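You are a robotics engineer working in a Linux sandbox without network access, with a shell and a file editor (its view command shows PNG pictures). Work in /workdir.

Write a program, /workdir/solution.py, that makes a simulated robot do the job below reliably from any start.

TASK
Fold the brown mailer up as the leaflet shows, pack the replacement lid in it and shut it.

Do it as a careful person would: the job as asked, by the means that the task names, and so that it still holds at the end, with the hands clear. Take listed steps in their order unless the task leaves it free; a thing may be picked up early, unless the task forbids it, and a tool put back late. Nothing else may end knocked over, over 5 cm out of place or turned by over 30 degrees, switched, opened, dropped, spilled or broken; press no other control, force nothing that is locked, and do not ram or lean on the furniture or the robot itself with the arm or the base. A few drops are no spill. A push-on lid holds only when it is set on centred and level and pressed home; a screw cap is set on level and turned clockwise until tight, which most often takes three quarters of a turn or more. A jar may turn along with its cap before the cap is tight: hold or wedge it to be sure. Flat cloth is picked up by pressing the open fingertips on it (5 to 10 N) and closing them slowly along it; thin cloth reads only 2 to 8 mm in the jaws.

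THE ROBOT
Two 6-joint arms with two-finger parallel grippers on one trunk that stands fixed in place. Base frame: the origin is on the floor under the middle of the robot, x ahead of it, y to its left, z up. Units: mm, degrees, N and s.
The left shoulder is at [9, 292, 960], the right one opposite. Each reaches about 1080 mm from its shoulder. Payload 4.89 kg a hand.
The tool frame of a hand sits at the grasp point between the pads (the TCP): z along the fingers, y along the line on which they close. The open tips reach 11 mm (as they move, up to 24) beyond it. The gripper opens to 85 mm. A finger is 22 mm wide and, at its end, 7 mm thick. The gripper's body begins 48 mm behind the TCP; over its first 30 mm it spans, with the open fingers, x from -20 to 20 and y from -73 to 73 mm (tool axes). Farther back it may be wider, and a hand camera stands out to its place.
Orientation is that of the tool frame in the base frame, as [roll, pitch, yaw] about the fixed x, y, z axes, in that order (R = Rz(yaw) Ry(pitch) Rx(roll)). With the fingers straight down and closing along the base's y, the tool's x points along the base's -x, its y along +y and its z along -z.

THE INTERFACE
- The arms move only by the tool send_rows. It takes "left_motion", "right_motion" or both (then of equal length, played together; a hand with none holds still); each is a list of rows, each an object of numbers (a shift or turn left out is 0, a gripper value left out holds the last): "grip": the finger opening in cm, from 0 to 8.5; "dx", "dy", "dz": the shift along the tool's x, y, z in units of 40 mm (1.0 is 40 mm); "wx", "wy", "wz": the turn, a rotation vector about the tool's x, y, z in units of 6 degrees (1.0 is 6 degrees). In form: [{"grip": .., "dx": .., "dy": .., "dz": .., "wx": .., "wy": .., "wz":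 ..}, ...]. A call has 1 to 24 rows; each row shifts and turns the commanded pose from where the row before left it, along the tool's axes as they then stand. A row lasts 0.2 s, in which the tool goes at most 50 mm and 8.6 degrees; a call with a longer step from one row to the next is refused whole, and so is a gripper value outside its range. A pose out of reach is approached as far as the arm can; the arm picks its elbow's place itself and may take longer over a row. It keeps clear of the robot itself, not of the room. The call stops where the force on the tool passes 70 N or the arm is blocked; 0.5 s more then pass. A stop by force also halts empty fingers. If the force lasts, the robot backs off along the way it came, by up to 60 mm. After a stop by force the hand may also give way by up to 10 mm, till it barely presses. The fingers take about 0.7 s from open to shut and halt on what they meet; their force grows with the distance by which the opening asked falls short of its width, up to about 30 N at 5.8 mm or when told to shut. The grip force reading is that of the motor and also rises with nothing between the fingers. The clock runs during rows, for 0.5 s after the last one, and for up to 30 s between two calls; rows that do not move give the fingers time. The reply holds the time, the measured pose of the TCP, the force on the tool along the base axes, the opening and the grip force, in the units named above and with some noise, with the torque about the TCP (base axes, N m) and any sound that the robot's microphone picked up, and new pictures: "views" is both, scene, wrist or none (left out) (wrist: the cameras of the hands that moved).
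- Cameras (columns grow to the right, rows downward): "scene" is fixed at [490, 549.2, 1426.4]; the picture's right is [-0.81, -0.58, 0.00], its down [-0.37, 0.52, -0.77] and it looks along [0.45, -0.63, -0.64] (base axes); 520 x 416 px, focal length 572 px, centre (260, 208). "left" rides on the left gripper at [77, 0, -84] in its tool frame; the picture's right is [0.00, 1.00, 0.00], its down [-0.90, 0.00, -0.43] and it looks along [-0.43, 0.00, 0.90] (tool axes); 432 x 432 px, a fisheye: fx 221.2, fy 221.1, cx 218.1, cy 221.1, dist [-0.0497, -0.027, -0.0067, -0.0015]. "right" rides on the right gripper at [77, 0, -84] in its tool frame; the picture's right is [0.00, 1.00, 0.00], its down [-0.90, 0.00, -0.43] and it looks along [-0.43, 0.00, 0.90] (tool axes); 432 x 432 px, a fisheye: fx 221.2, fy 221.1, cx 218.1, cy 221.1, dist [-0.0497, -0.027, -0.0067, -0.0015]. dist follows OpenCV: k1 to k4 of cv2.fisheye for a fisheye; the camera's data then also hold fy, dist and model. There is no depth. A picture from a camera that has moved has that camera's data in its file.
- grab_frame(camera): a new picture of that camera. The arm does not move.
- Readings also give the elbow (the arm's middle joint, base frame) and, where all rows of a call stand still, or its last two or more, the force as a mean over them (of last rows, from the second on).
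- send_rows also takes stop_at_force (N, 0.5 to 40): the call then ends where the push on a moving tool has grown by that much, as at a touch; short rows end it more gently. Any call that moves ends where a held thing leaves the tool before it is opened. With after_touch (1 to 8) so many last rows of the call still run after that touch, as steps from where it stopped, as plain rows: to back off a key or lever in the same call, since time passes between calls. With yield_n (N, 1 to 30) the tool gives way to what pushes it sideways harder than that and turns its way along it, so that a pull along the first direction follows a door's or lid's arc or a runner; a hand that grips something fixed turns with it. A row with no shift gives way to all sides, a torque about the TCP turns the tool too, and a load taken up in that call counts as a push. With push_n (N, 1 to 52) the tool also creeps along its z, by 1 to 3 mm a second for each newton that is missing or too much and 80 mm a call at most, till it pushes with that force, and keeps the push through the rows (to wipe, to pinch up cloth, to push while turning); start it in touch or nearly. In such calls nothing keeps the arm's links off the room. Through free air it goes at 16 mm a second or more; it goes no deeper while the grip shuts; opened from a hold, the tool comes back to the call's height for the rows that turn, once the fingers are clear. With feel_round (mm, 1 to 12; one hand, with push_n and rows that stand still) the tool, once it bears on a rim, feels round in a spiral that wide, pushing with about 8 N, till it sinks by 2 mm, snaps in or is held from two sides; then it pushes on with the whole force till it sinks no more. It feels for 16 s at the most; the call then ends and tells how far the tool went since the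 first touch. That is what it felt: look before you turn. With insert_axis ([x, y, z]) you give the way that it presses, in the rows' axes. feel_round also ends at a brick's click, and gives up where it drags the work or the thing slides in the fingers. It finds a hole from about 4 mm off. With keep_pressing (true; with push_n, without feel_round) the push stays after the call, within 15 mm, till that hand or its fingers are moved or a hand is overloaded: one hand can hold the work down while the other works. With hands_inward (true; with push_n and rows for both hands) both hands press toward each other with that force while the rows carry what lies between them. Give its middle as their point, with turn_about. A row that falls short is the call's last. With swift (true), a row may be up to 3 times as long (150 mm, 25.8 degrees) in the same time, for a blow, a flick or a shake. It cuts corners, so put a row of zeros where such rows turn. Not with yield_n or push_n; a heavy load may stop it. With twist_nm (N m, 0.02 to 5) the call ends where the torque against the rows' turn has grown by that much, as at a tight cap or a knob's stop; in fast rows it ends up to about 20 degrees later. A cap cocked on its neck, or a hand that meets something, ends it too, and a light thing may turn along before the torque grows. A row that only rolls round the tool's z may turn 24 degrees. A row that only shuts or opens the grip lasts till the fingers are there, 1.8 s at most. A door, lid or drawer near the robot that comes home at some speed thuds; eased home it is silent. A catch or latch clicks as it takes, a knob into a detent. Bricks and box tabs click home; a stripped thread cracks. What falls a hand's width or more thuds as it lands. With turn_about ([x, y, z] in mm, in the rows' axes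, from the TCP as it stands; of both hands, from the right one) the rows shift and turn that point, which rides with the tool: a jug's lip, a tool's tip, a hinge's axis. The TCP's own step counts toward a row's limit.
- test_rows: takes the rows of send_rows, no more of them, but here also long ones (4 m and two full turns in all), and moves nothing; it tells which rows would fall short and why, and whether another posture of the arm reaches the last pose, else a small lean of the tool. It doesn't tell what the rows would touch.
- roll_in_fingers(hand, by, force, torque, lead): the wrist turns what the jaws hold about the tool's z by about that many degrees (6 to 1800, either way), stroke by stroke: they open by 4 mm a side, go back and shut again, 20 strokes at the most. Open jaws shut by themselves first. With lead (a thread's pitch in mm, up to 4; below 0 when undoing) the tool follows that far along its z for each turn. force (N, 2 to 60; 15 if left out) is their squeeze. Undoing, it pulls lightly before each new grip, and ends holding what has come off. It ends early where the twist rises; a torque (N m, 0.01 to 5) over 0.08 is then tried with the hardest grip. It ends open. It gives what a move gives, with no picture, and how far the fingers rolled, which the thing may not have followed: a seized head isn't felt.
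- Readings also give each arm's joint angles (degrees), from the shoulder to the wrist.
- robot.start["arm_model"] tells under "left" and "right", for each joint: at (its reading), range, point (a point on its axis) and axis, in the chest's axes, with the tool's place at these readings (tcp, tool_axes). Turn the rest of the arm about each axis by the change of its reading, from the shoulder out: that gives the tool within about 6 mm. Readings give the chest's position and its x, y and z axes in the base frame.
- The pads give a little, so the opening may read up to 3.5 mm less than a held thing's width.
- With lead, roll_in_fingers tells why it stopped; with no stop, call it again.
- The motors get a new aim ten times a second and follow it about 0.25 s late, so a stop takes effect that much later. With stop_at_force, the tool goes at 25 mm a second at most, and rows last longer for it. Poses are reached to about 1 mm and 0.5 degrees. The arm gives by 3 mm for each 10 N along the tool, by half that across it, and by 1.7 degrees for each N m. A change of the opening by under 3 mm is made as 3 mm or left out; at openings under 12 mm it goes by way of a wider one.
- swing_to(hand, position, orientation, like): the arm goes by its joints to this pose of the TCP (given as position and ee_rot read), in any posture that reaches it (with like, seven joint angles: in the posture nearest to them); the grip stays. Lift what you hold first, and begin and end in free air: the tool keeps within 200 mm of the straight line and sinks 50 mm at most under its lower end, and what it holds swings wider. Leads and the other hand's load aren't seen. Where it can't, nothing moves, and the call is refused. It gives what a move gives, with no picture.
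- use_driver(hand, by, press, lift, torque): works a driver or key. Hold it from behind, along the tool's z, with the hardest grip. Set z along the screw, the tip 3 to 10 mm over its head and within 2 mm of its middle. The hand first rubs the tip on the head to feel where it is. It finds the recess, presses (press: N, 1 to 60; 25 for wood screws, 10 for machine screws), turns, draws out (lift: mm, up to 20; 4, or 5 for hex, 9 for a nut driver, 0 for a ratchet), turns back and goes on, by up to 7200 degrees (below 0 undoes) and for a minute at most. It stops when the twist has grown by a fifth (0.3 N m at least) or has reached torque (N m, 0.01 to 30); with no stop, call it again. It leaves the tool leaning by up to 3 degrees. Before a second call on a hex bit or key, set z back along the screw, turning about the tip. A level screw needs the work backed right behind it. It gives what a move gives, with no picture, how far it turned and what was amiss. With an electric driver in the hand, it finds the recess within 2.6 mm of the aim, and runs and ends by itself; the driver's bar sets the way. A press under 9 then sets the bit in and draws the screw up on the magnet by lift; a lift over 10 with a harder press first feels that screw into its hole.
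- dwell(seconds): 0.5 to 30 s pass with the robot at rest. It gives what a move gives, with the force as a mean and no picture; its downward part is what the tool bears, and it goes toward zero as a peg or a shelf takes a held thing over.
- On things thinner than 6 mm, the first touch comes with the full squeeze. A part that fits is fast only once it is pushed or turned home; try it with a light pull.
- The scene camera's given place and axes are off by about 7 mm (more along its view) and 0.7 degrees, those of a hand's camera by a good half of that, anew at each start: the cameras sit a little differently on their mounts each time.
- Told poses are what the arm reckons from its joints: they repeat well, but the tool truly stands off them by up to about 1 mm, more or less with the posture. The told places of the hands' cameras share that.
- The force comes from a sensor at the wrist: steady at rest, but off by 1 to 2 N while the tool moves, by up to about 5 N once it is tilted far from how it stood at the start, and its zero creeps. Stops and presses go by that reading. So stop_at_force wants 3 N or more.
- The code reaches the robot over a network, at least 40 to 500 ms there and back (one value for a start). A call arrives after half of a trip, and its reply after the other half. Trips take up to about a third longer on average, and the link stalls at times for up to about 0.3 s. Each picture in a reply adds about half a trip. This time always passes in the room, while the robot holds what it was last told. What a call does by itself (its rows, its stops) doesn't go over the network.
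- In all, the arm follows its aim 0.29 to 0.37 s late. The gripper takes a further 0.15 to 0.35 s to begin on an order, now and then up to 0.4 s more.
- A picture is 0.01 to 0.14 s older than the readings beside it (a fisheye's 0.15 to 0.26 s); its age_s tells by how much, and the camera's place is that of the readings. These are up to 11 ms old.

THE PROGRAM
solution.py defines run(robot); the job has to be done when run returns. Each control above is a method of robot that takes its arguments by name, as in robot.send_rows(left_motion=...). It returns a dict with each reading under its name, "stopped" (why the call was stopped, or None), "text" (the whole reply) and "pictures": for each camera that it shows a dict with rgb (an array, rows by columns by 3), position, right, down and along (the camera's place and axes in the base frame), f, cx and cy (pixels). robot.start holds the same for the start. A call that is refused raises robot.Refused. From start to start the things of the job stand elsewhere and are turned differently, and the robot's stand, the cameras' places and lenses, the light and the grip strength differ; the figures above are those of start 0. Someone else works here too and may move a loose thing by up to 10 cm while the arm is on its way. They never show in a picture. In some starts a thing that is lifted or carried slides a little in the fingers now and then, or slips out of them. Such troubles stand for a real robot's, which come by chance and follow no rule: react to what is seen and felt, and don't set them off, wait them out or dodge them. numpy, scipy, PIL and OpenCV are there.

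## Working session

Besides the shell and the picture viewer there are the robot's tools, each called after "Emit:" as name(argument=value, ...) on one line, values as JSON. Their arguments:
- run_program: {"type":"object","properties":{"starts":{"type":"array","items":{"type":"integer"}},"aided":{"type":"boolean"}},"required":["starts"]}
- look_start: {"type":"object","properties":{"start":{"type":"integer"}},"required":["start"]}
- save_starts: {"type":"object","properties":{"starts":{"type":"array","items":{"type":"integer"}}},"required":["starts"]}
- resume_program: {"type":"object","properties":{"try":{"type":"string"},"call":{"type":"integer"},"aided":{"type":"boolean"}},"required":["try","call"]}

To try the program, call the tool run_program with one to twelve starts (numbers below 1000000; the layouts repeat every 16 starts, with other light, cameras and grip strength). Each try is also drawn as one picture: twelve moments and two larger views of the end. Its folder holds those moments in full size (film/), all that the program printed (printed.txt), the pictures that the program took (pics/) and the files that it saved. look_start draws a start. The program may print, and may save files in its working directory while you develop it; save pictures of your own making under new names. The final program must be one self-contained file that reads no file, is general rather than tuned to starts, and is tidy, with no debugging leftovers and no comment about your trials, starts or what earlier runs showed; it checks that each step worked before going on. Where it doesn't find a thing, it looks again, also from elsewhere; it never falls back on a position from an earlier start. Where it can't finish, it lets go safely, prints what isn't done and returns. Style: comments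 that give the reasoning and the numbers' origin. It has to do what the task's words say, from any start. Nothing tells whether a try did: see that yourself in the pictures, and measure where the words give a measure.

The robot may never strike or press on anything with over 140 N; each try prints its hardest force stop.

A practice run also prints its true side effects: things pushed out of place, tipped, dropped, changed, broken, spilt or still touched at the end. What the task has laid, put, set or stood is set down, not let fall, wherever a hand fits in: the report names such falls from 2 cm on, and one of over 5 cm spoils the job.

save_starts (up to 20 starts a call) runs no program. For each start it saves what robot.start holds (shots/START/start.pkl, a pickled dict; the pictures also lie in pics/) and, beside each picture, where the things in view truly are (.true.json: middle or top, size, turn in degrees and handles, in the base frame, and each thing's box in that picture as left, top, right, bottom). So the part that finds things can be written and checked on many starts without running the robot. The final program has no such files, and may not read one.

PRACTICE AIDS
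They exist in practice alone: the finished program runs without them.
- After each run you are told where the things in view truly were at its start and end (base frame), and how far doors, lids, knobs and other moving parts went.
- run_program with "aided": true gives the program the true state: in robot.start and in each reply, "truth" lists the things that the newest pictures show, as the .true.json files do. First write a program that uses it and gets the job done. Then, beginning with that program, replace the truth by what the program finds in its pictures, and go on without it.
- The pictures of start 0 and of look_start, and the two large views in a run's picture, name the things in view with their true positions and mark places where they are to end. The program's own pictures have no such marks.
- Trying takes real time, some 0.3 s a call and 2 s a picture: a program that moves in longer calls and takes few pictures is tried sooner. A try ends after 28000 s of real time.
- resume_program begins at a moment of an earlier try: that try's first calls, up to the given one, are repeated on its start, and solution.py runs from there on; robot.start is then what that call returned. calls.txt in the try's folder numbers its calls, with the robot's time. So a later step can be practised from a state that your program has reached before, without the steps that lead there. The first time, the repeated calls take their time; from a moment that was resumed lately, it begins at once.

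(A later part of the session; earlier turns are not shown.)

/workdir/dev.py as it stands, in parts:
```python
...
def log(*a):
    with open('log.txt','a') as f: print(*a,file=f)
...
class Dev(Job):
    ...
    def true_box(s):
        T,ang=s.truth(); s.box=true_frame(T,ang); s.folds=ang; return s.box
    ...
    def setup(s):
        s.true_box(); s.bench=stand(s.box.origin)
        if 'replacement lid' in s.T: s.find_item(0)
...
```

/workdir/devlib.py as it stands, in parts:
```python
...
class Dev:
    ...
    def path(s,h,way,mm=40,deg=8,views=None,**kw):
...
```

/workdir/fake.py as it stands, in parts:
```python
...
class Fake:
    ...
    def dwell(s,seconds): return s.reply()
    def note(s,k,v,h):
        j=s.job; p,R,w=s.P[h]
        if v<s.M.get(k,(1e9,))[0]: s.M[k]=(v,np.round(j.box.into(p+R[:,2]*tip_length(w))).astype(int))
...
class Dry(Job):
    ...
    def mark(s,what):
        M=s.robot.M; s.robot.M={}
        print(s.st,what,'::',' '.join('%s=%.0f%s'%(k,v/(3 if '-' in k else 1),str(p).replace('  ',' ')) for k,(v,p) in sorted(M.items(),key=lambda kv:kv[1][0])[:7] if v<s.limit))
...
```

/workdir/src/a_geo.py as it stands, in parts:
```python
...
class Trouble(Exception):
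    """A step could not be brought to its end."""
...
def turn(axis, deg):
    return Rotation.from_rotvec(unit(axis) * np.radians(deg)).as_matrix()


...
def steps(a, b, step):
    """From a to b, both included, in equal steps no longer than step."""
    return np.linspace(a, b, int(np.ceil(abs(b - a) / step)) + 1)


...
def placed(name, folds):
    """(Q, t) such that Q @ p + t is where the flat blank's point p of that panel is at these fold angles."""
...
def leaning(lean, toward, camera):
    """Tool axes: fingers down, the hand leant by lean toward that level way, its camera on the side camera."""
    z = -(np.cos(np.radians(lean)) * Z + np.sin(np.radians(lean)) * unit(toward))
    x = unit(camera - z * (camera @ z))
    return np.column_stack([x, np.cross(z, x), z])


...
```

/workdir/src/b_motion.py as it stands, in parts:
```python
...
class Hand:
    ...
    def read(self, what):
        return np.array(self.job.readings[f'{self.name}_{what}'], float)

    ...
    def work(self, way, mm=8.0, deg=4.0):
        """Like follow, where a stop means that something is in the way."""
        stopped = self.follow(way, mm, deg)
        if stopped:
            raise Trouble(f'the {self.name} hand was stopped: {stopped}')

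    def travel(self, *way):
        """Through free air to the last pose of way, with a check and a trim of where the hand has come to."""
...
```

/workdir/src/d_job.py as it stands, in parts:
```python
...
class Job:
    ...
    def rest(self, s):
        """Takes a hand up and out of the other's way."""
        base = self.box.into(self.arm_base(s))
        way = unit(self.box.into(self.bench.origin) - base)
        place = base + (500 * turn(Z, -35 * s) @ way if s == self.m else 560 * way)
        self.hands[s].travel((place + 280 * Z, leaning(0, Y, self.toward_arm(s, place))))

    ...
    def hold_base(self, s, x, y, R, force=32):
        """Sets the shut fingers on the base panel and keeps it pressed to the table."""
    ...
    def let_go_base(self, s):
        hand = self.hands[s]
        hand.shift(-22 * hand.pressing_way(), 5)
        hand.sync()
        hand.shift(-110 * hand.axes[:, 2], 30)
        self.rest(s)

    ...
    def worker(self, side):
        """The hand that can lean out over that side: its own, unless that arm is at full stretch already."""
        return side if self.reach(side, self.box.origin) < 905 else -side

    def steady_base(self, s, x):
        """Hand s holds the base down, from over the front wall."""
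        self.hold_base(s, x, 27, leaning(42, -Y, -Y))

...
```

```bash
cd /workdir && cat src/e_close.py dev.py solution.py chk.py fake.py t1.py kin.py cam.py lastlog
```

```text
class Job(Job):
    def fold_wing(self, side):
        """One finger sweeps the wing round, the other comes behind the lid, and the jaws squeeze the two together."""
        s = self.worker(side)
        hand, (Q, t) = self.hands[s], placed('lid', {'back': 89, 'lid': -6})
        along, inward = -unit([side, 1, 0]), unit([-side, 1, 0])  # in the flat blank's axes
        camera = self.camera * inward
        R = Q @ np.column_stack([camera, np.cross(along, camera), along])

        def pose(angle, behind=None, out=0):
            """The front pad's leading corner is 40 mm out on the wing, 48 mm above the lid's crease."""
            x, z = turn(Z, angle)[:2, :2] @ [40, -CARD / 2] + [WING_X + out, CARD / 2]
            width = 54 if behind is None else z + behind
            return Q @ (vec(side * x, LID_Y + 48, z - width / 2) - 11 * inward) + t, R, width

        waiting = vec(side * 210, 60, 260), leaning(15, side * X, turn(Z, 0) @ R[:, 0] * [1, 1, 0]), 54
        hand.travel(waiting)
        self.steady_base(-s, -side * 12)
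        hand.travel(pose(-45, out=60), pose(-45))
        hand.work([pose(a) for a in steps(-45, 92, 10)], 6)
        self.mark('wing square')
        squeeze = [pose(*p) for p in ((100, 6), (112, 2), (125, 1), (138, 0), (150, 0), (161, 0))]
        hand.work(squeeze, 4)
        self.note(self.robot.dwell(seconds=9))
        self.mark('wing held')
        hand.work([pose(125, 3), pose(100, 8), pose(75), pose(75, out=60)], 8)
        self.mark('wing done')
        hand.travel(waiting)
        self.let_go_base(-s)
        self.rest(s)
    camera = 1
import sys,glob,pickle
sys.path.insert(0,'/workdir')
for f in sorted(glob.glob('/workdir/src/*.py')): exec(compile(open(f).read(),f,'exec'))
np.set_printoptions(precision=1, suppress=True, linewidth=200)
def log(*a):
    with open('log.txt','a') as f: print(*a,file=f)
NAMES={'front wall':'front','back wall':'back','lid':'lid','tuck flap':'flap'}
for w,s in (('left',-1),('right',1)):
    for a,b in (('front ear','front ear'),('back ear','back ear'),('lid wing','wing'),('outer wall','outer'),('wall top','top'),('inner wall','inner')): NAMES[w+' '+a]=(b,s)
def short(k): return k if isinstance(k,str) else 'LxR'[k[1]+1]+''.join(w[0] for w in k[0].split())
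def truth_of(rep):
    tr=rep.get('truth') or []
    if isinstance(tr,dict): tr=tr.get('things',[])
    return {t['name'].replace('brown mailer ',''):t for t in tr}
def true_frame(T,ang):
    A=[];Bp=[]
    for n,k in NAMES.items():
        if n not in T: continue
        par=PANELS[k][0]; ok=True; q=par
        while q!='base':
            ok&=q in ang; q=PANELS[q][0]
        if not ok or (not isinstance(k,str) and k[0] in('front ear','back ear','wing')): continue
        A.append(on_panel(par,ang,*PANELS[k][1])[:2]); Bp.append(T[n]['pivot'][:2])
    m=T.get('brown mailer')
    if m is None and len(A)<2: return None
    y0=0
    if m: A.append([0,0]); Bp.append(m['centre'][:2]); y0=m['yaw']
    A=np.array(A);Bp=np.array(Bp,float)
    def res(v):
        r=(A@turn(Z,v[2])[:2,:2].T+v[:2]-Bp).ravel()
        return np.append(r,wrap(v[2]-y0) if m else 0)
    return Frame(*least_squares(res,[*Bp.mean(0),y0]).x)
class Dev(Job):
    quiet=()
    brief=('push from',)
    def __init__(s,robot):
        s.T={}; s.ang={}; s.n=0
        super().__init__(robot); s.note(robot.start); s.n=0
    def note(s,rep):
        s.n+=1
        T=truth_of(rep)
        if T: s.T.update(T); s.fresh=T; s.ang.update({NAMES[n]:t['now'] for n,t in T.items() if n in NAMES})
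        if rep.get('stopped') and 'changed by as much' not in rep['stopped']: log('   STOP',rep['stopped'][:120])
        for l in rep.get('text','').split('\n'):
            if any(w in l.lower() for w in ('sound','click','thud','short','heard')): log('   TEXT',l[:160])
        return super().note(rep)
    def truth(s,cams=('scene','left','right')):
        T={}
        for c in cams:
            rep=s.note(s.robot.grab_frame(camera=c)); T.update(truth_of(rep))
        return T,{NAMES[n]:t['now'] for n,t in T.items() if n in NAMES}
    def mark(s,what):
        if any(q in what for q in s.quiet): return
        if any(q in what for q in s.brief): return log('#%d'%s.n,what)
        T,ang=s.truth(); f=true_frame(T,ang)
        off='' if f is None else '%s %.1f'%(s.box.into(f.origin)[:2],wrap(f.yaw-s.box.yaw))
        tl=T.get('brown mailer',{}).get('tilt',0)
        log('#%d %s: off %s%s |'%(s.n,what,off,' tilt %d z%s'%(tl,[T[k]['pivot'][2] for k in('front wall','back wall','left outer wall','right outer wall') if k in T]) if tl else ''),' '.join('%s=%.0f'%(short(k),v) for k,v in sorted(ang.items(),key=lambda kv:short(kv[0])) if abs(v)>1.5),'|',
            ' '.join('%s F%s w%.1f'%(h.name[0],np.round(h.force).astype(int),h.read('gripper_width')) for h in s.hands.values()))
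    def true_box(s):
        T,ang=s.truth(); s.box=true_frame(T,ang); s.folds=ang; return s.box
    def find_flat_blank(s,h): s.true_box()
    def find_box(s,*a): s.true_box()
    def find_item(s,h):
        s.truth(); t=s.T['replacement lid']; s.item=Frame(*t['centre'][:2],t['yaw']); s.item=s.item.moved(-7*ITEMSIGN)
    def setup(s):
        s.true_box(); s.bench=stand(s.box.origin)
        if 'replacement lid' in s.T: s.find_item(0)
ITEMSIGN=-1
def stand(c):
    if c[1]>300 or c[0]+c[1]<0: 
        o=vec(790,90,0)+340*unit([-1,1,0])+(35+5)*unit([1,1,0]); return Frame(o[0],o[1],-45)
    return Frame(590+35,250,-90)
def probe(j,hand,tip,R,w=0):
    p,R0=hand.aim; Re=j.box.axes@R; pe=j.box.out(tip)-Re[:,2]*tip_length(w)
    row=dict(zip(('dx','dy','dz','wx','wy','wz'),map(float,[*R0.T@(pe-p)/40,*np.degrees(Rotation.from_matrix(R0.T@Re).as_rotvec())/6])))
    return j.robot.test_rows(**{hand.name+'_motion':[row]})['text'],pe,Re
import sys,time
sys.path.insert(0,'/workdir')
from dev import *
def run(robot):
    j=Dev(robot); j.setup(); j.quiet=('edge','flap','chain','ear done','ear held','outer',' held')
    try:
        j.roll_side(-1,True); j.mark('end')
    except Trouble as e: log('TROUBLE',e); j.mark('trouble')
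# offline checks: reach, arm-arm, gripper vs panels
import kin
from dev import *
STANDS={'A':Frame(625,250,-90),'B':stand((600,500))}
def boxpts(x0,x1,y0,y1,b0,b1,st=4):
    g=np.array(np.meshgrid(steps(x0,x1,st),steps(y0,y1,st),steps(b0,b1,st))).reshape(3,-1).T
    m=(g[:,0]==x0)|(g[:,0]==x1)|(g[:,1]==y0)|(g[:,1]==y1)|(g[:,2]==b0)|(g[:,2]==b1)
    return g[m]*[1,1,-1]
def cloud(w):
    """gripper surface points in tool axes from the tips; dict part->points"""
    t=tip_length(w); out={}
    f=[]
    for b in np.arange(0,39,1.5):
        th=np.interp(b,[0,5,8,38],[6.5,7,13,13])
        for sy in(-1,1):
            for x in np.linspace(-11,11,9):
                for y in np.linspace(0,th,5): f.append([x,sy*(w/2+y),-b])
    out['fing']=np.array(f); f=[]
    for b in np.arange(39,t+100,3):
        hw=np.interp(b,[38,48,t+68,t+80,t+100],[w/2+13,w/2+30,65+w/10,65,43])
        for sy in(-1,1):
            for x in np.linspace(-19.5,19.5,7)*min(1,.6+(b-39)/30):
                for y in np.linspace(w/2 if b<t+52 else 0,hw,9): f.append([x,sy*y,-b])
    out['link']=np.array(f)
    a=np.radians(np.arange(0,360,10)); out['body']=np.array([[40*np.cos(q),42*np.sin(q),-b] for q in a for b in np.arange(t+80,t+200,6)])
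    out['box']=boxpts(-58,-30,-17,17,t+85,t+130,6); out['cam']=boxpts(40,100,-15,15,t+80,t+115,6)
    return out
def gaps(tip,R,w,folds,skip=()):
    res=[]
    for part,P in cloud(w).items():
        W=tip+P@R.T
        for n,p in PANELS.items():
            if n in skip: continue
            Q,t=placed(n,folds); L=(W-t)@Q
            d=depth_in(p[3],L[:,:2]); dz=np.abs(L[:,2]-1.5)-1.5
            g=np.where((d>0)&(dz<0),-np.minimum(d,3),np.hypot(np.maximum(-d,0),np.maximum(dz,0))).min()
            res.append((g,part,short(n)))
    return sorted(res)
def arm(st,s,tip,R,w=0,box=None):
    b=STANDS[st] if box is None else STANDS[st].moved(*box); Rw=b.axes@R
    return kin.ik('left' if s<0 else 'right',b.out(tip)-Rw[:,2]*tip_length(w),Rw)
def wallB(A):
    return min(min((a-vec(790,90,0))@unit([-1,1,0]),(b-vec(790,90,0))@unit([-1,1,0]))+60-r for a,b,r,n in A['caps'])
def show(tag,s,tip,R,w=0,folds=None,other=None,skip=(),box=None):
    o='%-14s %s '%(tag,np.round(tip).astype(int))
    for st in 'AB':
        A=arm(st,s,tip,R,w,box)
        if A is None or 'caps' not in A: o+='| %s FAR %s '%(st,A and round(A['L'])); continue
        o+='| %s%s L%d q7 %d low %d'%(st,'' if A['ok'] else '!',A['L'],A['q7'],kin.low(A)[0])
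        if st=='B' and s>0: o+=' wall %d'%wallB(A)
        if other is not None:
            Bq=arm(st,-s,*other,box=box)
            if Bq and 'caps' in Bq: c=kin.clear(A,Bq); o+=' cl %d %s/%s'%c
        o+=' '
    if folds is not None: o+='| '+' '.join('%s-%s %.0f'%(p,n,g) for g,p,n in gaps(tip,R,w,folds,skip)[:3])
    print(o)
def az(a,s=1): return vec(s*np.cos(np.radians(a)),np.sin(np.radians(a)),0)
from scipy.spatial import cKDTree
import functools
cloud=functools.lru_cache(None)(cloud)
def allpts(tip,R,w): return tip+np.vstack(list(cloud(w).values()))[::2]@R.T
def armclear(A,B):
    hand=('link','fing','cam','w3')
    return min((kin.segd(a,b,c,d)-r-q,n,m) for a,b,r,n in A['caps'] for c,d,q,m in B['caps'] if not(n in hand[:3] and m in hand) and not (m in hand[:3] and n in hand))
def score(s,tip,R,w,folds,other,skip=(),tree=None,stands='AB',box=None):
    """dict of margins (mm-like)"""
    m={}
    for st in stands:
        A=arm(st,s,tip,R,w,box)
        if A is None or 'caps' not in A: return {'reach'+st:-99}
        m['far'+st]=(810-A['L'])/2; m['near'+st]=(A['L']-155)/2; m['q7'+st]=(165-abs(A['q7'])); m['low'+st]=kin.low(A)[0]
        if st=='B': m['wall']=wallB(A)/2
        if other is not None:
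            Bq=arm(st,-s,*other,box=box); c=armclear(A,Bq); m['arms%s %s/%s'%(st,c[1],c[2])]=c[0]/2
    if other is not None:
        tree=tree or cKDTree(allpts(*other)); m['hands']=tree.query(allpts(tip,R,w),distance_upper_bound=120)[0].min()/2
    if folds is not None:
        for g,p,n in gaps(tip,R,w,folds):
            if n in skip and p=='fing': continue
            m[p+'-'+n]=g*1.5; break
    return m
def worst(m,n=3): return ' '.join('%s=%.0f'%(k,v) for k,v in sorted(m.items(),key=lambda kv:kv[1])[:n])
# kinematic dry run: reports the worst margins between marks
from chk import *
import pickle
class Fake:
    def __init__(s,k):
        s.start=pickle.load(open('shots/%d/start.pkl'%k,'rb')); s.job=None; s.M={}; s.k=0
        s.P={h:[np.array(s.start[h+'_position'],float),Rotation.from_euler('xyz',s.start[h+'_ee_rot'],degrees=True).as_matrix(),85.] for h in('left','right')}
        s.q7={}
    def reply(s,stopped=None):
        r={'stopped':stopped,'text':''}
        for h,(p,R,w) in s.P.items():
            r[h+'_position']=p.copy(); r[h+'_ee_rot']=Rotation.from_matrix(R).as_euler('xyz',degrees=True); r[h+'_gripper_width']=max(w,3); r[h+'_ft_force']=[0,0,0]
        return r
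    def dwell(s,seconds): return s.reply()
    def note(s,k,v,h):
        j=s.job; p,R,w=s.P[h]
        if v<s.M.get(k,(1e9,))[0]: s.M[k]=(v,np.round(j.box.into(p+R[:,2]*tip_length(w))).astype(int))
    def check(s,h):
        j=s.job; p,R,w=s.P[h]; A=kin.ik(h,p,R); o='left' if h=='right' else 'right'; n=h[0]+':'
        if A is None or 'caps' not in A: return s.note(n+'reach',-99 if A is None else 816-A['L'],h)
        s.note(n+'far',816-A['L']+15,h); s.note(n+'near',A['L']-140,h); s.note(n+'q7',175-abs(A['q7'])+15,h)
        if j.bench.yaw>-60: s.note(n+'wall',wallB(A),h)
        for a,b,r,nm in A['caps']:
            if nm not in('fing','link','cam'):
                for q in(a,b,(a+b)/2):
                    q=j.bench.into(q); s.note(n+'table',np.hypot(max(0,-35-q[1]),q[2])-r,h)
        B=kin.ik(o,*s.P[o][:2])
        if B and 'caps' in B: c=armclear(A,B); s.note(n+'arms %s.%s'%c[1:],c[0],h)
        tip=j.box.into(p+R[:,2]*tip_length(w)); Rb=j.box.axes.T@R
        po,Ro,wo=s.P[o]
        if np.linalg.norm(po-p)<300:
            s.note(n+'hands',cKDTree(allpts(po+Ro[:,2]*tip_length(wo),Ro,round(wo))).query(allpts(p+R[:,2]*tip_length(w),R,round(w))[::3],distance_upper_bound=100)[0].min(),h)
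        if tip[2]<260 and s.panels:
            for g,part,nm in gaps(tip,Rb,round(w),j.folds)[:6]:
                s.note(n+part+'-'+nm,g*3,h)
    panels=True
    def send_rows(s,left_motion=None,right_motion=None,**o):
        for h,rows in(('left',left_motion),('right',right_motion)):
            if not rows: continue
            if 'stop_at_force' in o: rows=rows[:max(1,len(rows)//2)]
            for i,r in enumerate(rows):
                p,R,w=s.P[h]; d=np.array([r.get(k,0) for k in('dx','dy','dz')])*40
                s.P[h]=[p+R@d,R@Rotation.from_rotvec(np.radians([6*r.get(k,0) for k in('wx','wy','wz')])).as_matrix(),r.get('grip',w/10)*10]
                if np.linalg.norm(d)>12 or i%3==0 or i==len(rows)-1: s.check(h)
        return s.reply('touch' if 'stop_at_force' in o else None)
class Dry(Job):
    limit=25
    def __init__(s,st,folds={}):
        r=Fake(0 if st=='A' else 3); super().__init__(r); r.job=s; s.box=s.bench=STANDS[st]; s.folds=dict(folds); s.st=st
        r.panels=False; s.rest(1); s.rest(-1); r.M={}; r.panels=True
    def mark(s,what):
        M=s.robot.M; s.robot.M={}
        print(s.st,what,'::',' '.join('%s=%.0f%s'%(k,v/(3 if '-' in k else 1),str(p).replace('  ',' ')) for k,(v,p) in sorted(M.items(),key=lambda kv:kv[1][0])[:7] if v<s.limit))
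    def find_box(s,*a): pass
    def find_item(s,*a): pass
from fake import *
import fake
F={'front':89,'back':89,'lid':-7,'flap':3}
for s in (1,-1): F.update({('front ear',s):90,('back ear',s):90,('outer',s):90,('top',s):93,('inner',s):87})
og=fake.gaps; fake.gaps=lambda *a: [g for g in og(*a) if not (g[1]=='fing' and g[2] in('base','Rw','Lw'))]
for st in 'BA':
  for side,wk in ((1,-1),(1,1),(-1,-1)):
    if st=='B' and wk==1: continue
    for cam in (1,-1):
        j=Dry(st,F); j.limit=30; j.box=j.box.moved(0,32); j.camera=cam; j.worker=lambda side:wk
        j.mark=lambda w,m=j.mark: m('%d %d %d'%(side,wk,cam)) if w=='end' else j.folds.update({('wing',side):150 if w=='wing square' else 94})
        j.fold_wing(side); j.mark('end')
import numpy as np
from devlib import *
SG={'left':1,'right':-1}
def ik(h,p,R):
    """points of the arm for the start branch; returns dict or None"""
    s=SG[h]; B=np.array([60,420*s,960.]); z=R[:,2]; W=p-242*z
    d=W-B; r=np.hypot(d[0],d[1])
    if r<140: return None
    az=np.arctan2(d[1],d[0])+s*np.arcsin(134/r)
    f=np.array([np.cos(az),np.sin(az),0]); lat=np.array([-f[1],f[0],0]); inb=-s*lat
    a5=np.cross(z,lat); n=np.linalg.norm(a5)
    if n<0.2: return None
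    a5/=n            # wrist-2 axis, pointing from wrist 1 to wrist 2
    W2=W-100*a5; W1=W2-127*inb
    q=W1-B; x=q@f; y=q[2]; L=np.hypot(x,y)
    if L>816.5 or L<40: return dict(ok=False,L=L)
    flex=np.arccos(np.clip((L*L-425**2-392.2**2)/(2*425*392.2),-1,1))
    el=np.arctan2(y,x)+np.arctan2(392.2*np.sin(flex),425+392.2*np.cos(flex))
    E=B+425*(np.cos(el)*f+np.array([0,0,np.sin(el)]))
    q2=90-np.degrees(el); q7=np.degrees(np.arctan2(R[:,1]@a5,-(R[:,0]@a5)))*-s
    caps=[(B+138*inb,E+138*inb,58,'upper'),(E+150*inb,E-40*inb,58,'elbow'),(E+7*inb,W1,45,'fore'),(W1-20*inb,W2,45,'w1'),(W2-20*a5,W,45,'w2'),(W-20*z,p-100*z,42,'w3'),
      (p-68*z+45*R[:,1],p-68*z-45*R[:,1],25,'link'),(p-60*z,p+10*z,15,'fing'),(p-97*z,p-97*z+80*R[:,0],22,'cam')]
    return dict(ok=np.degrees(flex)<=164 and -95<=q2<=112,L=L,flex=np.degrees(flex),q1=-s*np.degrees(az),q2=q2,q7=q7,caps=caps,E=E+138*inb,W=W,W1=W1)
def segd(a,b,c,d):
    t=np.linspace(0,1,13)[:,None]; P=a+(b-a)*t; u=d-c
    k=np.clip((P-c)@u/(u@u),0,1)[:,None]
    return np.linalg.norm(P-c-k*u,axis=1).min()
def clear(A,B):
    return min((segd(a,b,c,d)-r-q,n,m) for a,b,r,n in A['caps'] for c,d,q,m in B['caps'])
def low(A): return min((min(a[2],b[2])-r-740,n) for a,b,r,n in A['caps'] if n not in('fing',))
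if __name__=='__main__':
    import pickle
    for k in (0,3,5):
        s=pickle.load(open('shots/%d/start.pkl'%k,'rb'))
        for h in SG:
            a=ik(h,np.array(s[h+'_position']),rpy(s[h+'_ee_rot']))
            print(h,s[h+'_joint angles'],s[h+'_elbow'],'|',np.array([a['q1'],a['q2'],a['flex'],a['q7']]),a['E'])
import numpy as np, cv2
def project(pic, P):
    P=np.asarray(P,float)
    d=P-np.asarray(pic['position'],float)
    x=d@np.asarray(pic['right'],float); y=d@np.asarray(pic['down'],float); z=d@np.asarray(pic['along'],float)
    if pic.get('model')=='fisheye':
        r=np.hypot(x,y); th=np.arctan2(r,z); k=pic['dist']; t2=th*th
        td=th*(1+t2*(k[0]+t2*(k[1]+t2*(k[2]+t2*k[3]))))
        s=td/np.maximum(r,1e-9)
        u=pic['cx']+pic['f']*x*s; v=pic['cy']+pic['fy']*y*s
        bad=th>1.35
    else:
        u=pic['cx']+pic['f']*x/z; v=pic['cy']+pic['f']*y/z; bad=z<=0
    u=np.where(bad,-1e4,u); v=np.where(bad,-1e4,v)
    return np.stack([u,v],-1)
def warp(pic,P):
    uv=project(pic,P).astype(np.float32)
    return cv2.remap(pic['rgb'],uv[...,0]-0.5,uv[...,1]-0.5,cv2.INTER_LINEAR)
#!/bin/bash
d=$(ls -d /workdir/runs/*/ | tail -1); echo $d; cat $d/log.txt | cut -c1-${1:-200}
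```

View /workdir/start0/pics/000_scene.png

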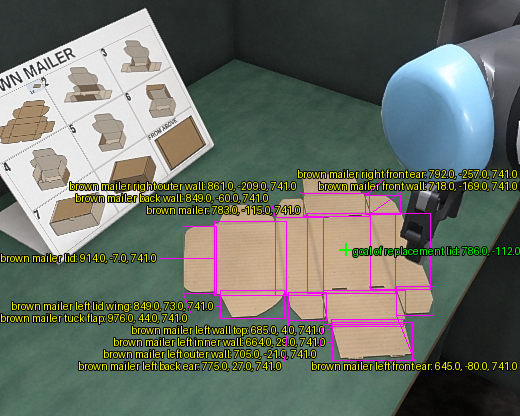

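```bash
cd /workdir && ls my runs/049_start3 && cat shots/3/pics/000_scene.true.json | head -c 5000
```

```text
my:
a.png
b.png
g.png
leaf.png
lefts.png
scenes0.png
scenes1.png
square_walls.txt
top.png
v.png

runs/049_start3:
calls.txt
film
film.png
log.txt
pics
printed.txt
solution.py
{"time_s": 0.0, "things": [{"name": "brown mailer", "centre": [598.0, 566.0, 741.0], "size": [186.0, 113.0, 3.0], "yaw": 8.0, "tilt": 0, "foot_top_z": [740.0, 743.0], "box": [210, 221, 284, 277]}, {"name": "replacement lid", "centre": [691.0, 350.0, 756.0], "size": [73.0, 59.0, 32.0], "yaw": 157.0, "tilt": 0, "foot_top_z": [740.0, 772.0], "box": [307, 196, 331, 220]}, {"name": "brown mailer inside", "top": [597.0, 570.0, 743.0], "size": [142.0, 86.0], "yaw": 8.0}, {"name": "brown mailer left wall top", "centre": [444.0, 544.0, 741.0], "moves": "turns", "axis": [-0.14, 0.99, 0.0], "pivot": [448.0, 545.0, 741.0], "now": 0.0, "shut_open": [90.0, 0.0], "box": [248, 281, 294, 295]}, {"name": "brown mailer left outer wall", "centre": [476.0, 549.0, 741.0], "moves": "turns", "axis": [-0.14, 0.99, 0.0], "pivot": [505.0, 553.0, 741.0], "now": -0.0, "shut_open": [90.0, 0.0], "box": [237, 265, 295, 295]}, {"name": "brown mailer left inner wall", "centre": [413.0, 540.0, 741.0], "handles": [[392.0, 537.0, 741.0]], "moves": "turns", "axis": [-0.14, 0.99, 0.0], "pivot": [441.0, 544.0, 741.0], "now": 0.0, "shut_open": [90.0, 0.0], "box": [249, 282, 305, 313]}, {"name": "brown mailer left back ear", "centre": [472.0, 633.0, 741.0], "handles": [[453.0, 627.0, 741.0]], "moves": "turns", "axis": [-0.14, 0.99, 0.0], "pivot": [497.0, 639.0, 741.0], "now": 0.0, "shut_open": [90.0, 0.0], "box": [213, 277, 243, 297]}, {"name": "brown mailer left front ear", "centre": [496.0, 467.0, 741.0], "handles": [[476.0, 468.0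, 741.0]], "moves": "turns", "axis": [-0.14, 0.99, 0.0], "pivot": [521.0, 468.0, 741.0], "now": -0.0, "shut_open": [90.0, 0.0], "box": [284, 258, 310, 278]}, {"name": "brown mailer back wall", "centre": [586.0, 651.0, 741.0], "moves": "turns", "axis": [0.99, 0.14, 0.0], "pivot": [590.0, 622.0, 741.0], "now": -0.0, "shut_open": [90.0, 0.0], "box": [188, 232, 236, 284]}, {"name": "brown mailer left lid wing", "centre": [471.0, 720.0, 741.0], "handles": [[450.0, 729.0, 741.0]], "moves": "turns", "axis": [-0.14, 0.99, 0.0], "pivot": [493.0, 721.0, 741.0], "now": 0.0, "shut_open": [90.0, 0.0], "box": [165, 281, 210, 306]}, {"name": "brown mailer front wall", "centre": [610.0, 482.0, 741.0], "moves": "turns", "axis": [-0.99, -0.14, 0.0], "pivot": [606.0, 511.0, 741.0], "now": 0.0, "shut_open": [90.0, 0.0], "box": [254, 217, 306, 264]}, {"name": "brown mailer lid", "centre": [574.0, 734.0, 741.0], "moves": "turns", "axis": [0.99, 0.14, 0.0], "pivot": [581.0, 680.0, 741.0], "now": -0.0, "shut_open": [90.0, 0.0], "box": [144, 239, 210, 295]}, {"name": "brown mailer right outer wall", "centre": [719.0, 584.0, 741.0], "moves": "turns", "axis": [0.14, -0.99, 0.0], "pivot": [690.0, 580.0, 741.0], "now": -0.0, "shut_open": [90.0, 0.0], "box": [203, 209, 253, 231]}, {"name": "brown mailer right back ear", "centre": [699.0, 666.0, 741.0], "handles": [[719.0, 665.0, 741.0]], "moves": "turns", "axis": [0.14, -0.99, 0.0], "pivot": [674.0, 665.0, 741.0], "now": 0.0, "shut_open": [90.0, 0.0], "box": [187, 221, 209, 237]}, {"name": "brown mailer tuck flap", "centre": [562.0, 814.0, 741.0], "handles": [[560.0, 831.0, 741.0]], "moves": "turns", "axis": [0.99, 0.14, 0.0], "pivot": [566.0, 788.0, 741.0], "now": -0.0, "shut_open": [90.0, 0.0], "box": [125, 251, 161, 297]}, {"name": "brown mailer right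 front ear", "centre": [723.0, 499.0, 741.0], "handles": [[742.0, 506.0, 741.0]], "moves": "turns", "axis": [0.14, -0.99, 0.0], "pivot": [699.0, 494.0, 741.0], "now": -0.0, "shut_open": [90.0, 0.0], "box": [248, 208, 273, 221]}]}
```

```bash
cd /workdir && cat > src/e_close.py <<'EOF'


class Job(Job):
    def fold_wing(self, side):
        """One finger sweeps the wing round, the other comes behind the lid, and the jaws squeeze the two together."""
        s = self.worker(side)
        hand, (Q, t) = self.hands[s], placed('lid', {'back': 89, 'lid': -6})

        def pose(angle, behind=None, out=0):
            """The front pad's leading corner is 40 mm out on the wing, 52 mm above the lid's crease."""
            lean = np.radians(np.interp(angle, [20, 110], [25, 47]))  # the palm has to pass the lid's edge
            along = -vec(side * np.sin(lean), np.cos(lean), 0)  # in the flat blank's axes
            inward = vec(-side * np.cos(lean), np.sin(lean), 0)
            R = Q @ np.column_stack([inward, np.cross(along, inward), along])
            x, z = turn(Z, angle)[:2, :2] @ [40, -CARD / 2] + [WING_X + out, CARD / 2]
            width = 54 if behind is None else z + behind
            return Q @ (vec(side * x, LID_Y + 52, z - width / 2) - 11 * inward) + t, R, width

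        waiting = vec(side * 200, 80, 250), leaning(15, side * X, -side * X), 54
        hand.travel(waiting)
        self.steady_base(-s, -side * 20)
        start = pose(-45)
        hand.travel((start[0] + vec(side * 40, 0, 70), *start[1:]), start)
        hand.work([pose(a) for a in steps(-45, 45, 10)], 6)
        self.mark('wing half')
        hand.work([pose(a) for a in steps(45, 92, 10)], 6)
        self.mark('wing square')
        squeeze = [pose(*p) for p in ((100, 6), (112, 2), (125, 1), (138, 0), (150, 0), (161, 0))]
        hand.work(squeeze, 4)
        self.note(self.robot.dwell(seconds=9))
        self.mark('wing held')
        hand.work([pose(125, 3), pose(100, 8), pose(75), pose(60, out=30)], 8)
        self.mark('wing done')
        hand.travel(waiting)
        self.let_go_base(-s)
        self.rest(s)
EOF
cat > t1.py <<'EOF'
from fake import *
import fake
F={'front':89,'back':89,'lid':-7,'flap':3}
for s in (1,-1): F.update({('front ear',s):90,('back ear',s):90,('outer',s):90,('top',s):93,('inner',s):87})
og=fake.gaps; fake.gaps=lambda *a: [g for g in og(*a) if not (g[1]=='fing' and g[2] in('base','Rw','Lw'))]
for st in 'BA':
  for side in (1,-1):
        j=Dry(st,F); j.limit=30
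        j.mark=lambda w,m=j.mark: (m('%d %s'%(side,w)), j.folds.update({('wing',side):{'wing half':92,'wing square':161,'wing held':94}.get(w,94)}))
        j.fold_wing(side); j.mark('end')
EOF
python t1.py
```

```text
B 1 wing half :: r:link-Lt=4[-20 27  9] l:link-Rw=4[126 111 101] r:link-Li=4[-20 27  9] r:link-Lfe=8[-20 27  9] r:link-front=8[-20 27  9] r:body-front=9[-20 27  9] r:link-Lo=9[-20 27  9]
B 1 wing square :: 
B 1 wing held :: l:fing-lid=-3[ 64 49 105] l:link-lid=-3[ 55 53 105] l:link-Rw=-3[ 55 53 105] l:link-flap=8[ 52 56 104]
B 1 wing done :: l:link-Rw=-3[ 57 55 105] l:fing-lid=2[ 68 48 105] l:link-lid=5[ 68 48 105]
B 1 end :: r:link-Lt=7[-20 28 14] r:link-Li=7[-20 28 14]
B -1 wing half :: r:link-Rt=4[20 27 9] l:link-Lw=4[-126 111 101] r:link-Ri=4[20 27 9] r:link-Rfe=8[20 27 9] r:link-front=8[20 27 9] r:body-front=9[20 27 9] r:link-Ro=9[20 27 9]
B -1 wing square :: 
B -1 wing held :: l:fing-lid=-3[-64 49 105] l:link-lid=-3[-55 53 105] l:link-Lw=-3[-55 53 105] l:link-flap=8[-52 56 104]
B -1 wing done :: l:link-Lw=-3[-57 55 105] l:fing-lid=2[-68 48 105] l:link-lid=5[-68 48 105]
B -1 end :: r:link-Rt=7[20 28 14] r:link-Ri=7[20 28 14]
A 1 wing half :: l:link-Lt=4[-20 27  9] r:link-Rw=4[126 111 101] l:link-Li=4[-20 27  9] l:link-Lfe=8[-20 27  9] l:link-front=8[-20 27  9] l:body-front=9[-20 27  9] l:link-Lo=9[-20 27  9]
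A 1 wing square :: 
A 1 wing held :: r:fing-lid=-3[ 64 49 105] r:link-lid=-3[ 55 53 105] r:link-Rw=-3[ 55 53 105] r:link-flap=8[ 52 56 104]
A 1 wing done :: r:link-Rw=-3[ 57 55 105] r:fing-lid=2[ 68 48 105] r:link-lid=5[ 68 48 105]
A 1 end :: l:link-Lt=7[-20 28 14] l:link-Li=7[-20 28 14]
A -1 wing half :: r:link-Rt=4[20 27 9] l:link-Lw=4[-126 111 101] r:link-Ri=4[20 27 9] r:link-Rfe=8[20 27 9] r:link-front=8[20 27 9] r:body-front=9[20 27 9] r:link-Ro=9[20 27 9]
A -1 wing square :: 
A -1 wing held :: l:fing-lid=-3[-64 49 105] l:link-lid=-3[-55 53 105] l:link-Lw=-3[-55 53 105] l:link-flap=8[-52 56 104]
A -1 wing done :: l:link-Lw=-3[-57 55 105] l:fing-lid=2[-68 48 105] l:link-lid=5[-68 48 105]
A -1 end :: r:link-Rt=7[20 28 14] r:link-Ri=7[20 28 14]
```

```bash
cd /workdir && sed -i 's/-side \* 20)/-side * 12)/' src/e_close.py && cat > solution.py <<'EOF'
import sys,time
sys.path.insert(0,'/workdir')
from dev import *
def run(robot):
    j=Dev(robot); j.setup()
    try:
        j.fold_wing(1); j.mark('end'); j.true_box()
        j.fold_wing(-1); j.mark('end')
    except Trouble as e: log('TROUBLE',e); j.mark('trouble')
EOF
```

```text
(no output)
```

Emit:
resume_program(try="049_start3", call=547, aided=true)

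```text
start 3: the program ran to its end; ended at 949 s after 93 calls; force stops 0; side effects: none; picture: runs/050_start3/film.png
truly, at the start (base frame, mm): brown mailer middle [598.0, 566.0, 741.0], turned 8.0 degrees; replacement lid middle [691.0, 350.0, 756.0], turned 157.0 degrees; brown mailer inside top [597.0, 570.0, 743.0], turned 8.0 degrees; brown mailer left wall top middle [444.0, 544.0, 741.0], turned to 0.0 degrees (shut 90.0, open 0.0); brown mailer left outer wall middle [476.0, 549.0, 741.0], turned to -0.0 degrees (shut 90.0, open 0.0); brown mailer left inner wall middle [413.0, 540.0, 741.0], turned to 0.0 degrees (shut 90.0, open 0.0); brown mailer left back ear middle [472.0, 633.0, 741.0], turned to 0.0 degrees (shut 90.0, open 0.0); brown mailer left front ear middle [496.0, 467.0, 741.0], turned to -0.0 degrees (shut 90.0, open 0.0); brown mailer back wall middle [586.0, 651.0, 741.0], turned to -0.0 degrees (shut 90.0, open 0.0); brown mailer left lid wing middle [471.0, 720.0, 741.0], turned to 0.0 degrees (shut 90.0, open 0.0); brown mailer front wall middle [610.0, 482.0, 741.0], turned to 0.0 degrees (shut 90.0, open 0.0); brown mailer lid middle [574.0, 734.0, 741.0], turned to -0.0 degrees (shut 90.0, open 0.0); brown mailer right outer wall middle [719.0, 584.0, 741.0], turned to -0.0 degrees (shut 90.0, open 0.0); brown mailer right back ear middle [699.0, 666.0, 741.0], turned to 0.0 degrees (shut 90.0, open 0.0); brown mailer tuck flap middle [562.0, 814.0, 741.0], turned to -0.0 degrees (shut 90.0, open 0.0); brown mailer right front ear middle [723.0, 499.0, 741.0], turned to -0.0 degrees (shut 90.0, open 0.0)
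truly, at the end (base frame, mm): brown mailer middle [572.0, 366.0, 741.0], turned -44.0 degrees; replacement lid middle [920.0, 339.0, 756.0], turned 163.0 degrees; brown mailer inside top [575.0, 369.0, 743.0], turned -44.0 degrees; brown mailer left lid wing middle [545.0, 452.0, 858.0], turned to 97.3 degrees (shut 90.0, open 0.0); brown mailer tuck flap middle [622.0, 418.0, 934.0], turned to 2.7 degrees (shut 90.0, open 0.0); brown mailer lid middle [616.0, 412.0, 854.0], turned to -6.5 degrees (shut 90.0, open 0.0); brown mailer left wall top middle [507.0, 428.0, 799.0], turned to 93.1 degrees (shut 90.0, open 0.0); brown mailer left outer wall middle [505.0, 431.0, 771.0], turned to 89.5 degrees (shut 90.0, open 0.0); brown mailer back wall middle [612.0, 407.0, 771.0], turned to 89.6 degrees (shut 90.0, open 0.0); brown mailer right lid wing middle [660.0, 342.0, 858.0], turned to 95.1 degrees (shut 90.0, open 0.0); brown mailer front wall middle [533.0, 325.0, 770.0], turned to 89.6 degrees (shut 90.0, open 0.0); brown mailer right wall top middle [638.0, 304.0, 799.0], turned to 93.0 degrees (shut 90.0, open 0.0)
truly, parts that move: brown mailer left wall top turns from 90 (shut) to 0 (open) degrees: 0 at the start, 0 to 99.6 on the way, 93.1 at the end; brown mailer left outer wall turns from 90 (shut) to 0 (open) degrees: -0 at the start, -0 to 90.4 on the way, 89.5 at the end; brown mailer left inner wall turns from 90 (shut) to 0 (open) degrees: 0 at the start, 0 to 109.9 on the way, 86.2 at the end; brown mailer left back ear turns from 90 (shut) to 0 (open) degrees: 0 at the start, 0 to 90.2 on the way, 89.5 at the end; brown mailer left front ear turns from 90 (shut) to 0 (open) degrees: -0 at the start, -0 to 90 on the way, 89.5 at the end; brown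 mailer back wall turns from 90 (shut) to 0 (open) degrees: -0 at the start, -0 to 91.3 on the way, 89.6 at the end; brown mailer left lid wing turns from 90 (shut) to 0 (open) degrees: 0 at the start, 0 to 162.9 on the way, 97.3 at the end; brown mailer front wall turns from 90 (shut) to 0 (open) degrees: 0 at the start, 0 to 89.6 on the way, 89.6 at the end
```

```bash
cd /workdir && ./lastlog 260
```

```text
/workdir/runs/050_start3/
#22 wing half: off [-0.2  0.2] 0.1 | Li=86 Lo=90 Lt=93 Ri=86 Ro=90 Rt=93 Rw=39 back=91 flap=3 front=89 | l F[2 2 0] w53.6 r F[ 2  1 32] w0.0
#26 wing square: off [-0.3  0. ] 0.1 | Lfe=90 Lo=90 Lt=93 Ri=86 Ro=90 Rt=93 Rw=92 back=91 flap=3 front=89 | l F[3 0 1] w54.0 r F[ 2  0 32] w0.0
#31 wing held: off [-0.3  0.1] 0.0 | Lfe=90 Li=86 Lo=90 Lt=93 Ri=86 Ro=90 Rt=93 Rw=160 back=90 flap=3 front=90 lid=-8 | l F[ 1 -1  2] w16.4 r F[ 2  0 32] w0.0
#35 wing done: off [-0.4  0. ] 0.1 | Lfe=90 Li=86 Lo=90 Lt=93 Ri=86 Ro=90 Rt=93 Rw=95 back=90 flap=3 front=90 lid=-7 | l F[0 0 2] w54.3 r F[ 2 -1 33] w0.0
#50 end: off [-0.3  0.1] 0.1 | Lfe=90 Li=86 Lo=90 Lt=93 Rt=93 Rw=95 back=90 flap=3 front=90 lid=-7 | l F[0 0 0] w54.3 r F[-1  0  0] w0.0
#68 wing half: off [-0.1 -0.1] 0.0 | Lo=90 Lt=93 Lw=37 Ri=86 Ro=90 Rt=93 Rw=95 back=91 flap=3 front=90 lid=2 | l F[-2  3 -2] w54.0 r F[ 1  0 32] w0.0
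#72 wing square: off [ 0.1 -0.2] 0.0 | Lo=90 Lt=93 Lw=94 Rfe=90 Ri=86 Ro=90 Rt=93 Rw=95 back=91 flap=3 front=90 | l F[-3  1  0] w54.3 r F[ 1  0 32] w0.0
#77 wing held: off [ 0.1 -0.2] -0.0 | Li=86 Lo=90 Lt=93 Lw=163 Rfe=90 Ri=86 Ro=90 Rt=93 Rw=95 back=90 flap=3 front=90 lid=-8 | l F[-1  2 -2] w14.4 r F[ 1 -1 32] w0.0
#81 wing done: off [ 0.1 -0.4] -0.0 | Li=86 Lo=90 Lt=93 Lw=97 Rfe=90 Ri=86 Ro=90 Rt=93 Rw=95 back=90 flap=3 front=90 lid=-7 | l F[ 0  1 -1] w54.3 r F[ 2 -1 33] w0.0
#93 end: off [0.3 0.2] -0.2 | Lo=90 Lt=93 Lw=97 Rfe=90 Rt=93 Rw=95 back=90 flap=3 front=90 lid=-6 | l F[0 0 0] w54.3 r F[0 0 0] w0.0
```

View /workdir/runs/050_start3/film.png

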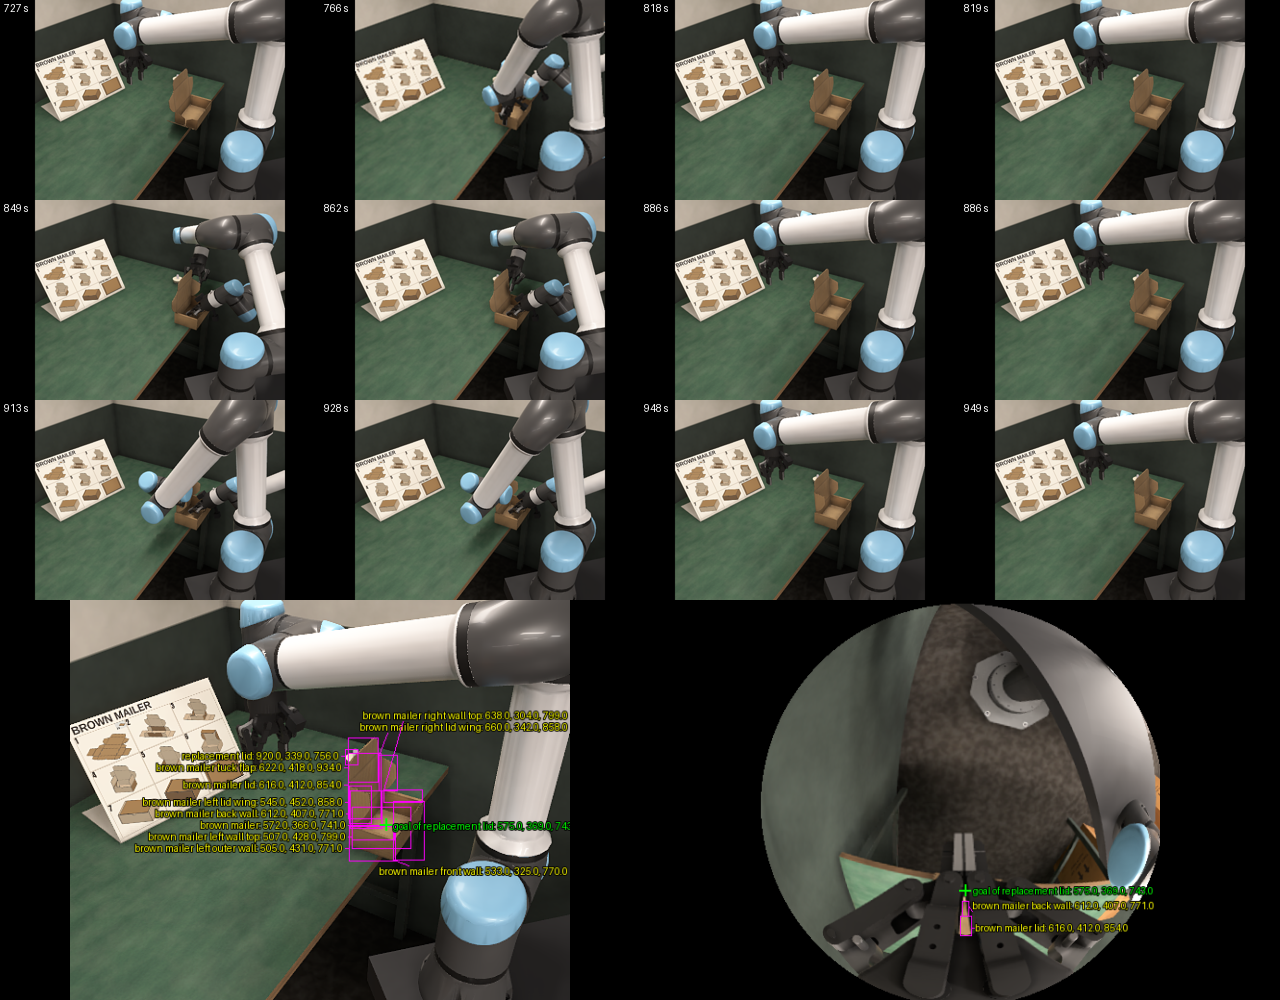

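```bash
cd /workdir && tail -3 runs/050_start3/calls.txt
```

```text
638 948.5 s grab_frame
639 948.6 s grab_frame
640 948.7 s grab_frame
```

```bash
cd /workdir && cat >> src/e_close.py <<'EOF'

    tilt, cam, hx, hl = 45, 1, 12, 42

    def fold_flap(self):
        """Pinches the flap from above and folds it; the lid leans back meanwhile, as the hand cannot turn that far."""
        m, hand = self.m, self.near

        def pose(lid, flap, width, above=24):
            Q, t = placed('flap', {'back': 89, 'lid': lid, 'flap': flap})
            R = Q @ np.column_stack([self.cam * m * X, np.cross(-Y, self.cam * m * X), -Y])
            return Q @ vec(m * 25, FLAP_Y + above, CARD / 2) + t, R, width

        waiting = pose(-6, 3, 60, 95)
        hand.travel(waiting)
        self.hold_base(-m, -m * self.hx, 27, leaning(self.hl, -Y, -Y))
        hand.travel(pose(-6, 3, 60))
        hand.work([pose(-6, 3, 0)] * 2)
        if not 1 < hand.read('gripper_width') < 5:
            raise Trouble('the flap is not between the fingers')
        self.mark('flap pinched')
        hand.work([pose(np.interp(f, [3, 104], [-6, self.tilt - 104]), f, 0) for f in steps(3, 104, 8)], 6)
        self.note(self.robot.dwell(seconds=9))
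        self.mark('flap held')
        hand.work([pose(np.interp(f, [52, 104], [-8, self.tilt - 104]), f, 0) for f in steps(104, 52, 8)], 6)
        self.note(self.robot.dwell(seconds=3))
        self.mark('flap eased')
        hand.work([pose(-8, 52, 40), pose(-8, 52, 40, 80)], 15)
        self.mark('flap done')
        hand.travel(waiting)
        self.let_go_base(-m)
        self.rest(m)
EOF
cat > t1.py <<'EOF'
from fake import *
import fake
F={'front':89,'back':89,'lid':-7,'flap':3}
for s in (1,-1): F.update({('front ear',s):90,('back ear',s):90,('outer',s):90,('top',s):93,('inner',s):87,('wing',s):96})
og=fake.gaps; fake.gaps=lambda *a: [g for g in og(*a) if not (g[2] in('base','Rw','Lw','flap','lid'))]
for st in 'BA':
  for tilt,cam in ((45,1),(45,-1),(30,1)):
        j=Dry(st,F); j.limit=40; j.tilt=tilt; j.cam=cam
        print(tilt,cam)
        j.fold_flap(); j.mark('end')
EOF
python t1.py
```

```text
45 1
B flap pinched :: r:link-front=8[12 27 9] r:body-front=9[12 27 9] r:link-Ri=10[12 27 9] r:link-Rt=11[12 27 9] r:cam-front=13[12 27 9]
B flap held :: l:arms w2.w2=19[-25 136 132]
B flap eased :: l:arms w2.w2=19[-25 136 132] l:arms w2.w3=23[-25 128 143]
B flap done :: l:arms link.w2=31[-25 20 226] l:hands=39[-25 58 186]
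B end :: r:body-front=11[12 28 14] r:link-front=12[12 28 14] r:link-Ri=12[12 28 14] r:link-Rt=13[12 28 14] r:cam-front=13[12 28 14]
45 -1
B flap pinched :: r:link-front=8[12 27 9] r:body-front=9[12 27 9] r:link-Ri=10[12 27 9] r:link-Rt=11[12 27 9] r:cam-front=13[12 27 9]
B flap held :: l:arms w2.w2=19[-25 136 132]
B flap eased :: l:arms w2.w2=19[-25 136 132] l:arms w2.w3=23[-25 128 143]
B flap done :: l:arms link.w2=31[-25 20 226] l:hands=39[-25 58 186]
B end :: r:body-front=11[12 28 14] r:link-front=12[12 28 14] r:link-Ri=12[12 28 14] r:link-Rt=13[12 28 14] r:cam-front=13[12 28 14]
30 1
B flap pinched :: r:link-front=8[12 27 9] r:body-front=9[12 27 9] r:link-Ri=10[12 27 9] r:link-Rt=11[12 27 9] r:cam-front=13[12 27 9]
B flap held :: 
B flap eased :: 
B flap done :: l:arms link.w2=31[-25 20 226] l:hands=39[-25 58 186]
B end :: r:body-front=11[12 28 14] r:link-front=12[12 28 14] r:link-Ri=12[12 28 14] r:link-Rt=13[12 28 14] r:cam-front=13[12 28 14]
45 1
A flap pinched :: r:link-front=8[12 27 9] r:body-front=9[12 27 9] r:link-Ri=10[12 27 9] r:link-Rt=11[12 27 9] r:cam-front=13[12 27 9]
A flap held :: l:arms w2.w2=-37[-25 136 132] l:arms w2.w3=-11[-25 131 143]
A flap eased :: l:arms w2.w2=-37[-25 136 132] l:arms w2.w3=-33[-25 128 143]
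A flap done :: l:arms w2.w3=9[-25 58 186] l:arms link.w2=31[-25 20 226] l:hands=39[-25 58 186]
A end :: r:body-front=11[12 28 14] r:link-front=12[12 28 14] r:link-Ri=12[12 28 14] r:link-Rt=13[12 28 14] r:cam-front=13[12 28 14]
45 -1
A flap pinched :: r:link-front=8[12 27 9] r:body-front=9[12 27 9] r:link-Ri=10[12 27 9] r:link-Rt=11[12 27 9] r:cam-front=13[12 27 9]
A flap held :: l:arms w2.w2=-37[-25 136 132] l:arms w2.w3=-11[-25 131 143]
A flap eased :: l:arms w2.w2=-37[-25 136 132] l:arms w2.w3=-33[-25 128 143]
A flap done :: l:arms w2.w3=9[-25 58 186] l:arms link.w2=31[-25 20 226] l:hands=39[-25 58 186]
A end :: r:body-front=11[12 28 14] r:link-front=12[12 28 14] r:link-Ri=12[12 28 14] r:link-Rt=13[12 28 14] r:cam-front=13[12 28 14]
30 1
A flap pinched :: r:link-front=8[12 27 9] r:body-front=9[12 27 9] r:link-Ri=10[12 27 9] r:link-Rt=11[12 27 9] r:cam-front=13[12 27 9]
A flap held :: l:arms w2.w2=20[-25 152 109]
A flap eased :: l:arms w2.w3=6[-25 85 179] l:arms w2.w2=19[-25 145 126]
A flap done :: l:arms w2.w3=9[-25 58 186] l:arms link.w2=31[-25 20 226] l:hands=39[-25 58 186]
A end :: r:body-front=11[12 28 14] r:link-front=12[12 28 14] r:link-Ri=12[12 28 14] r:link-Rt=13[12 28 14] r:cam-front=13[12 28 14]
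```

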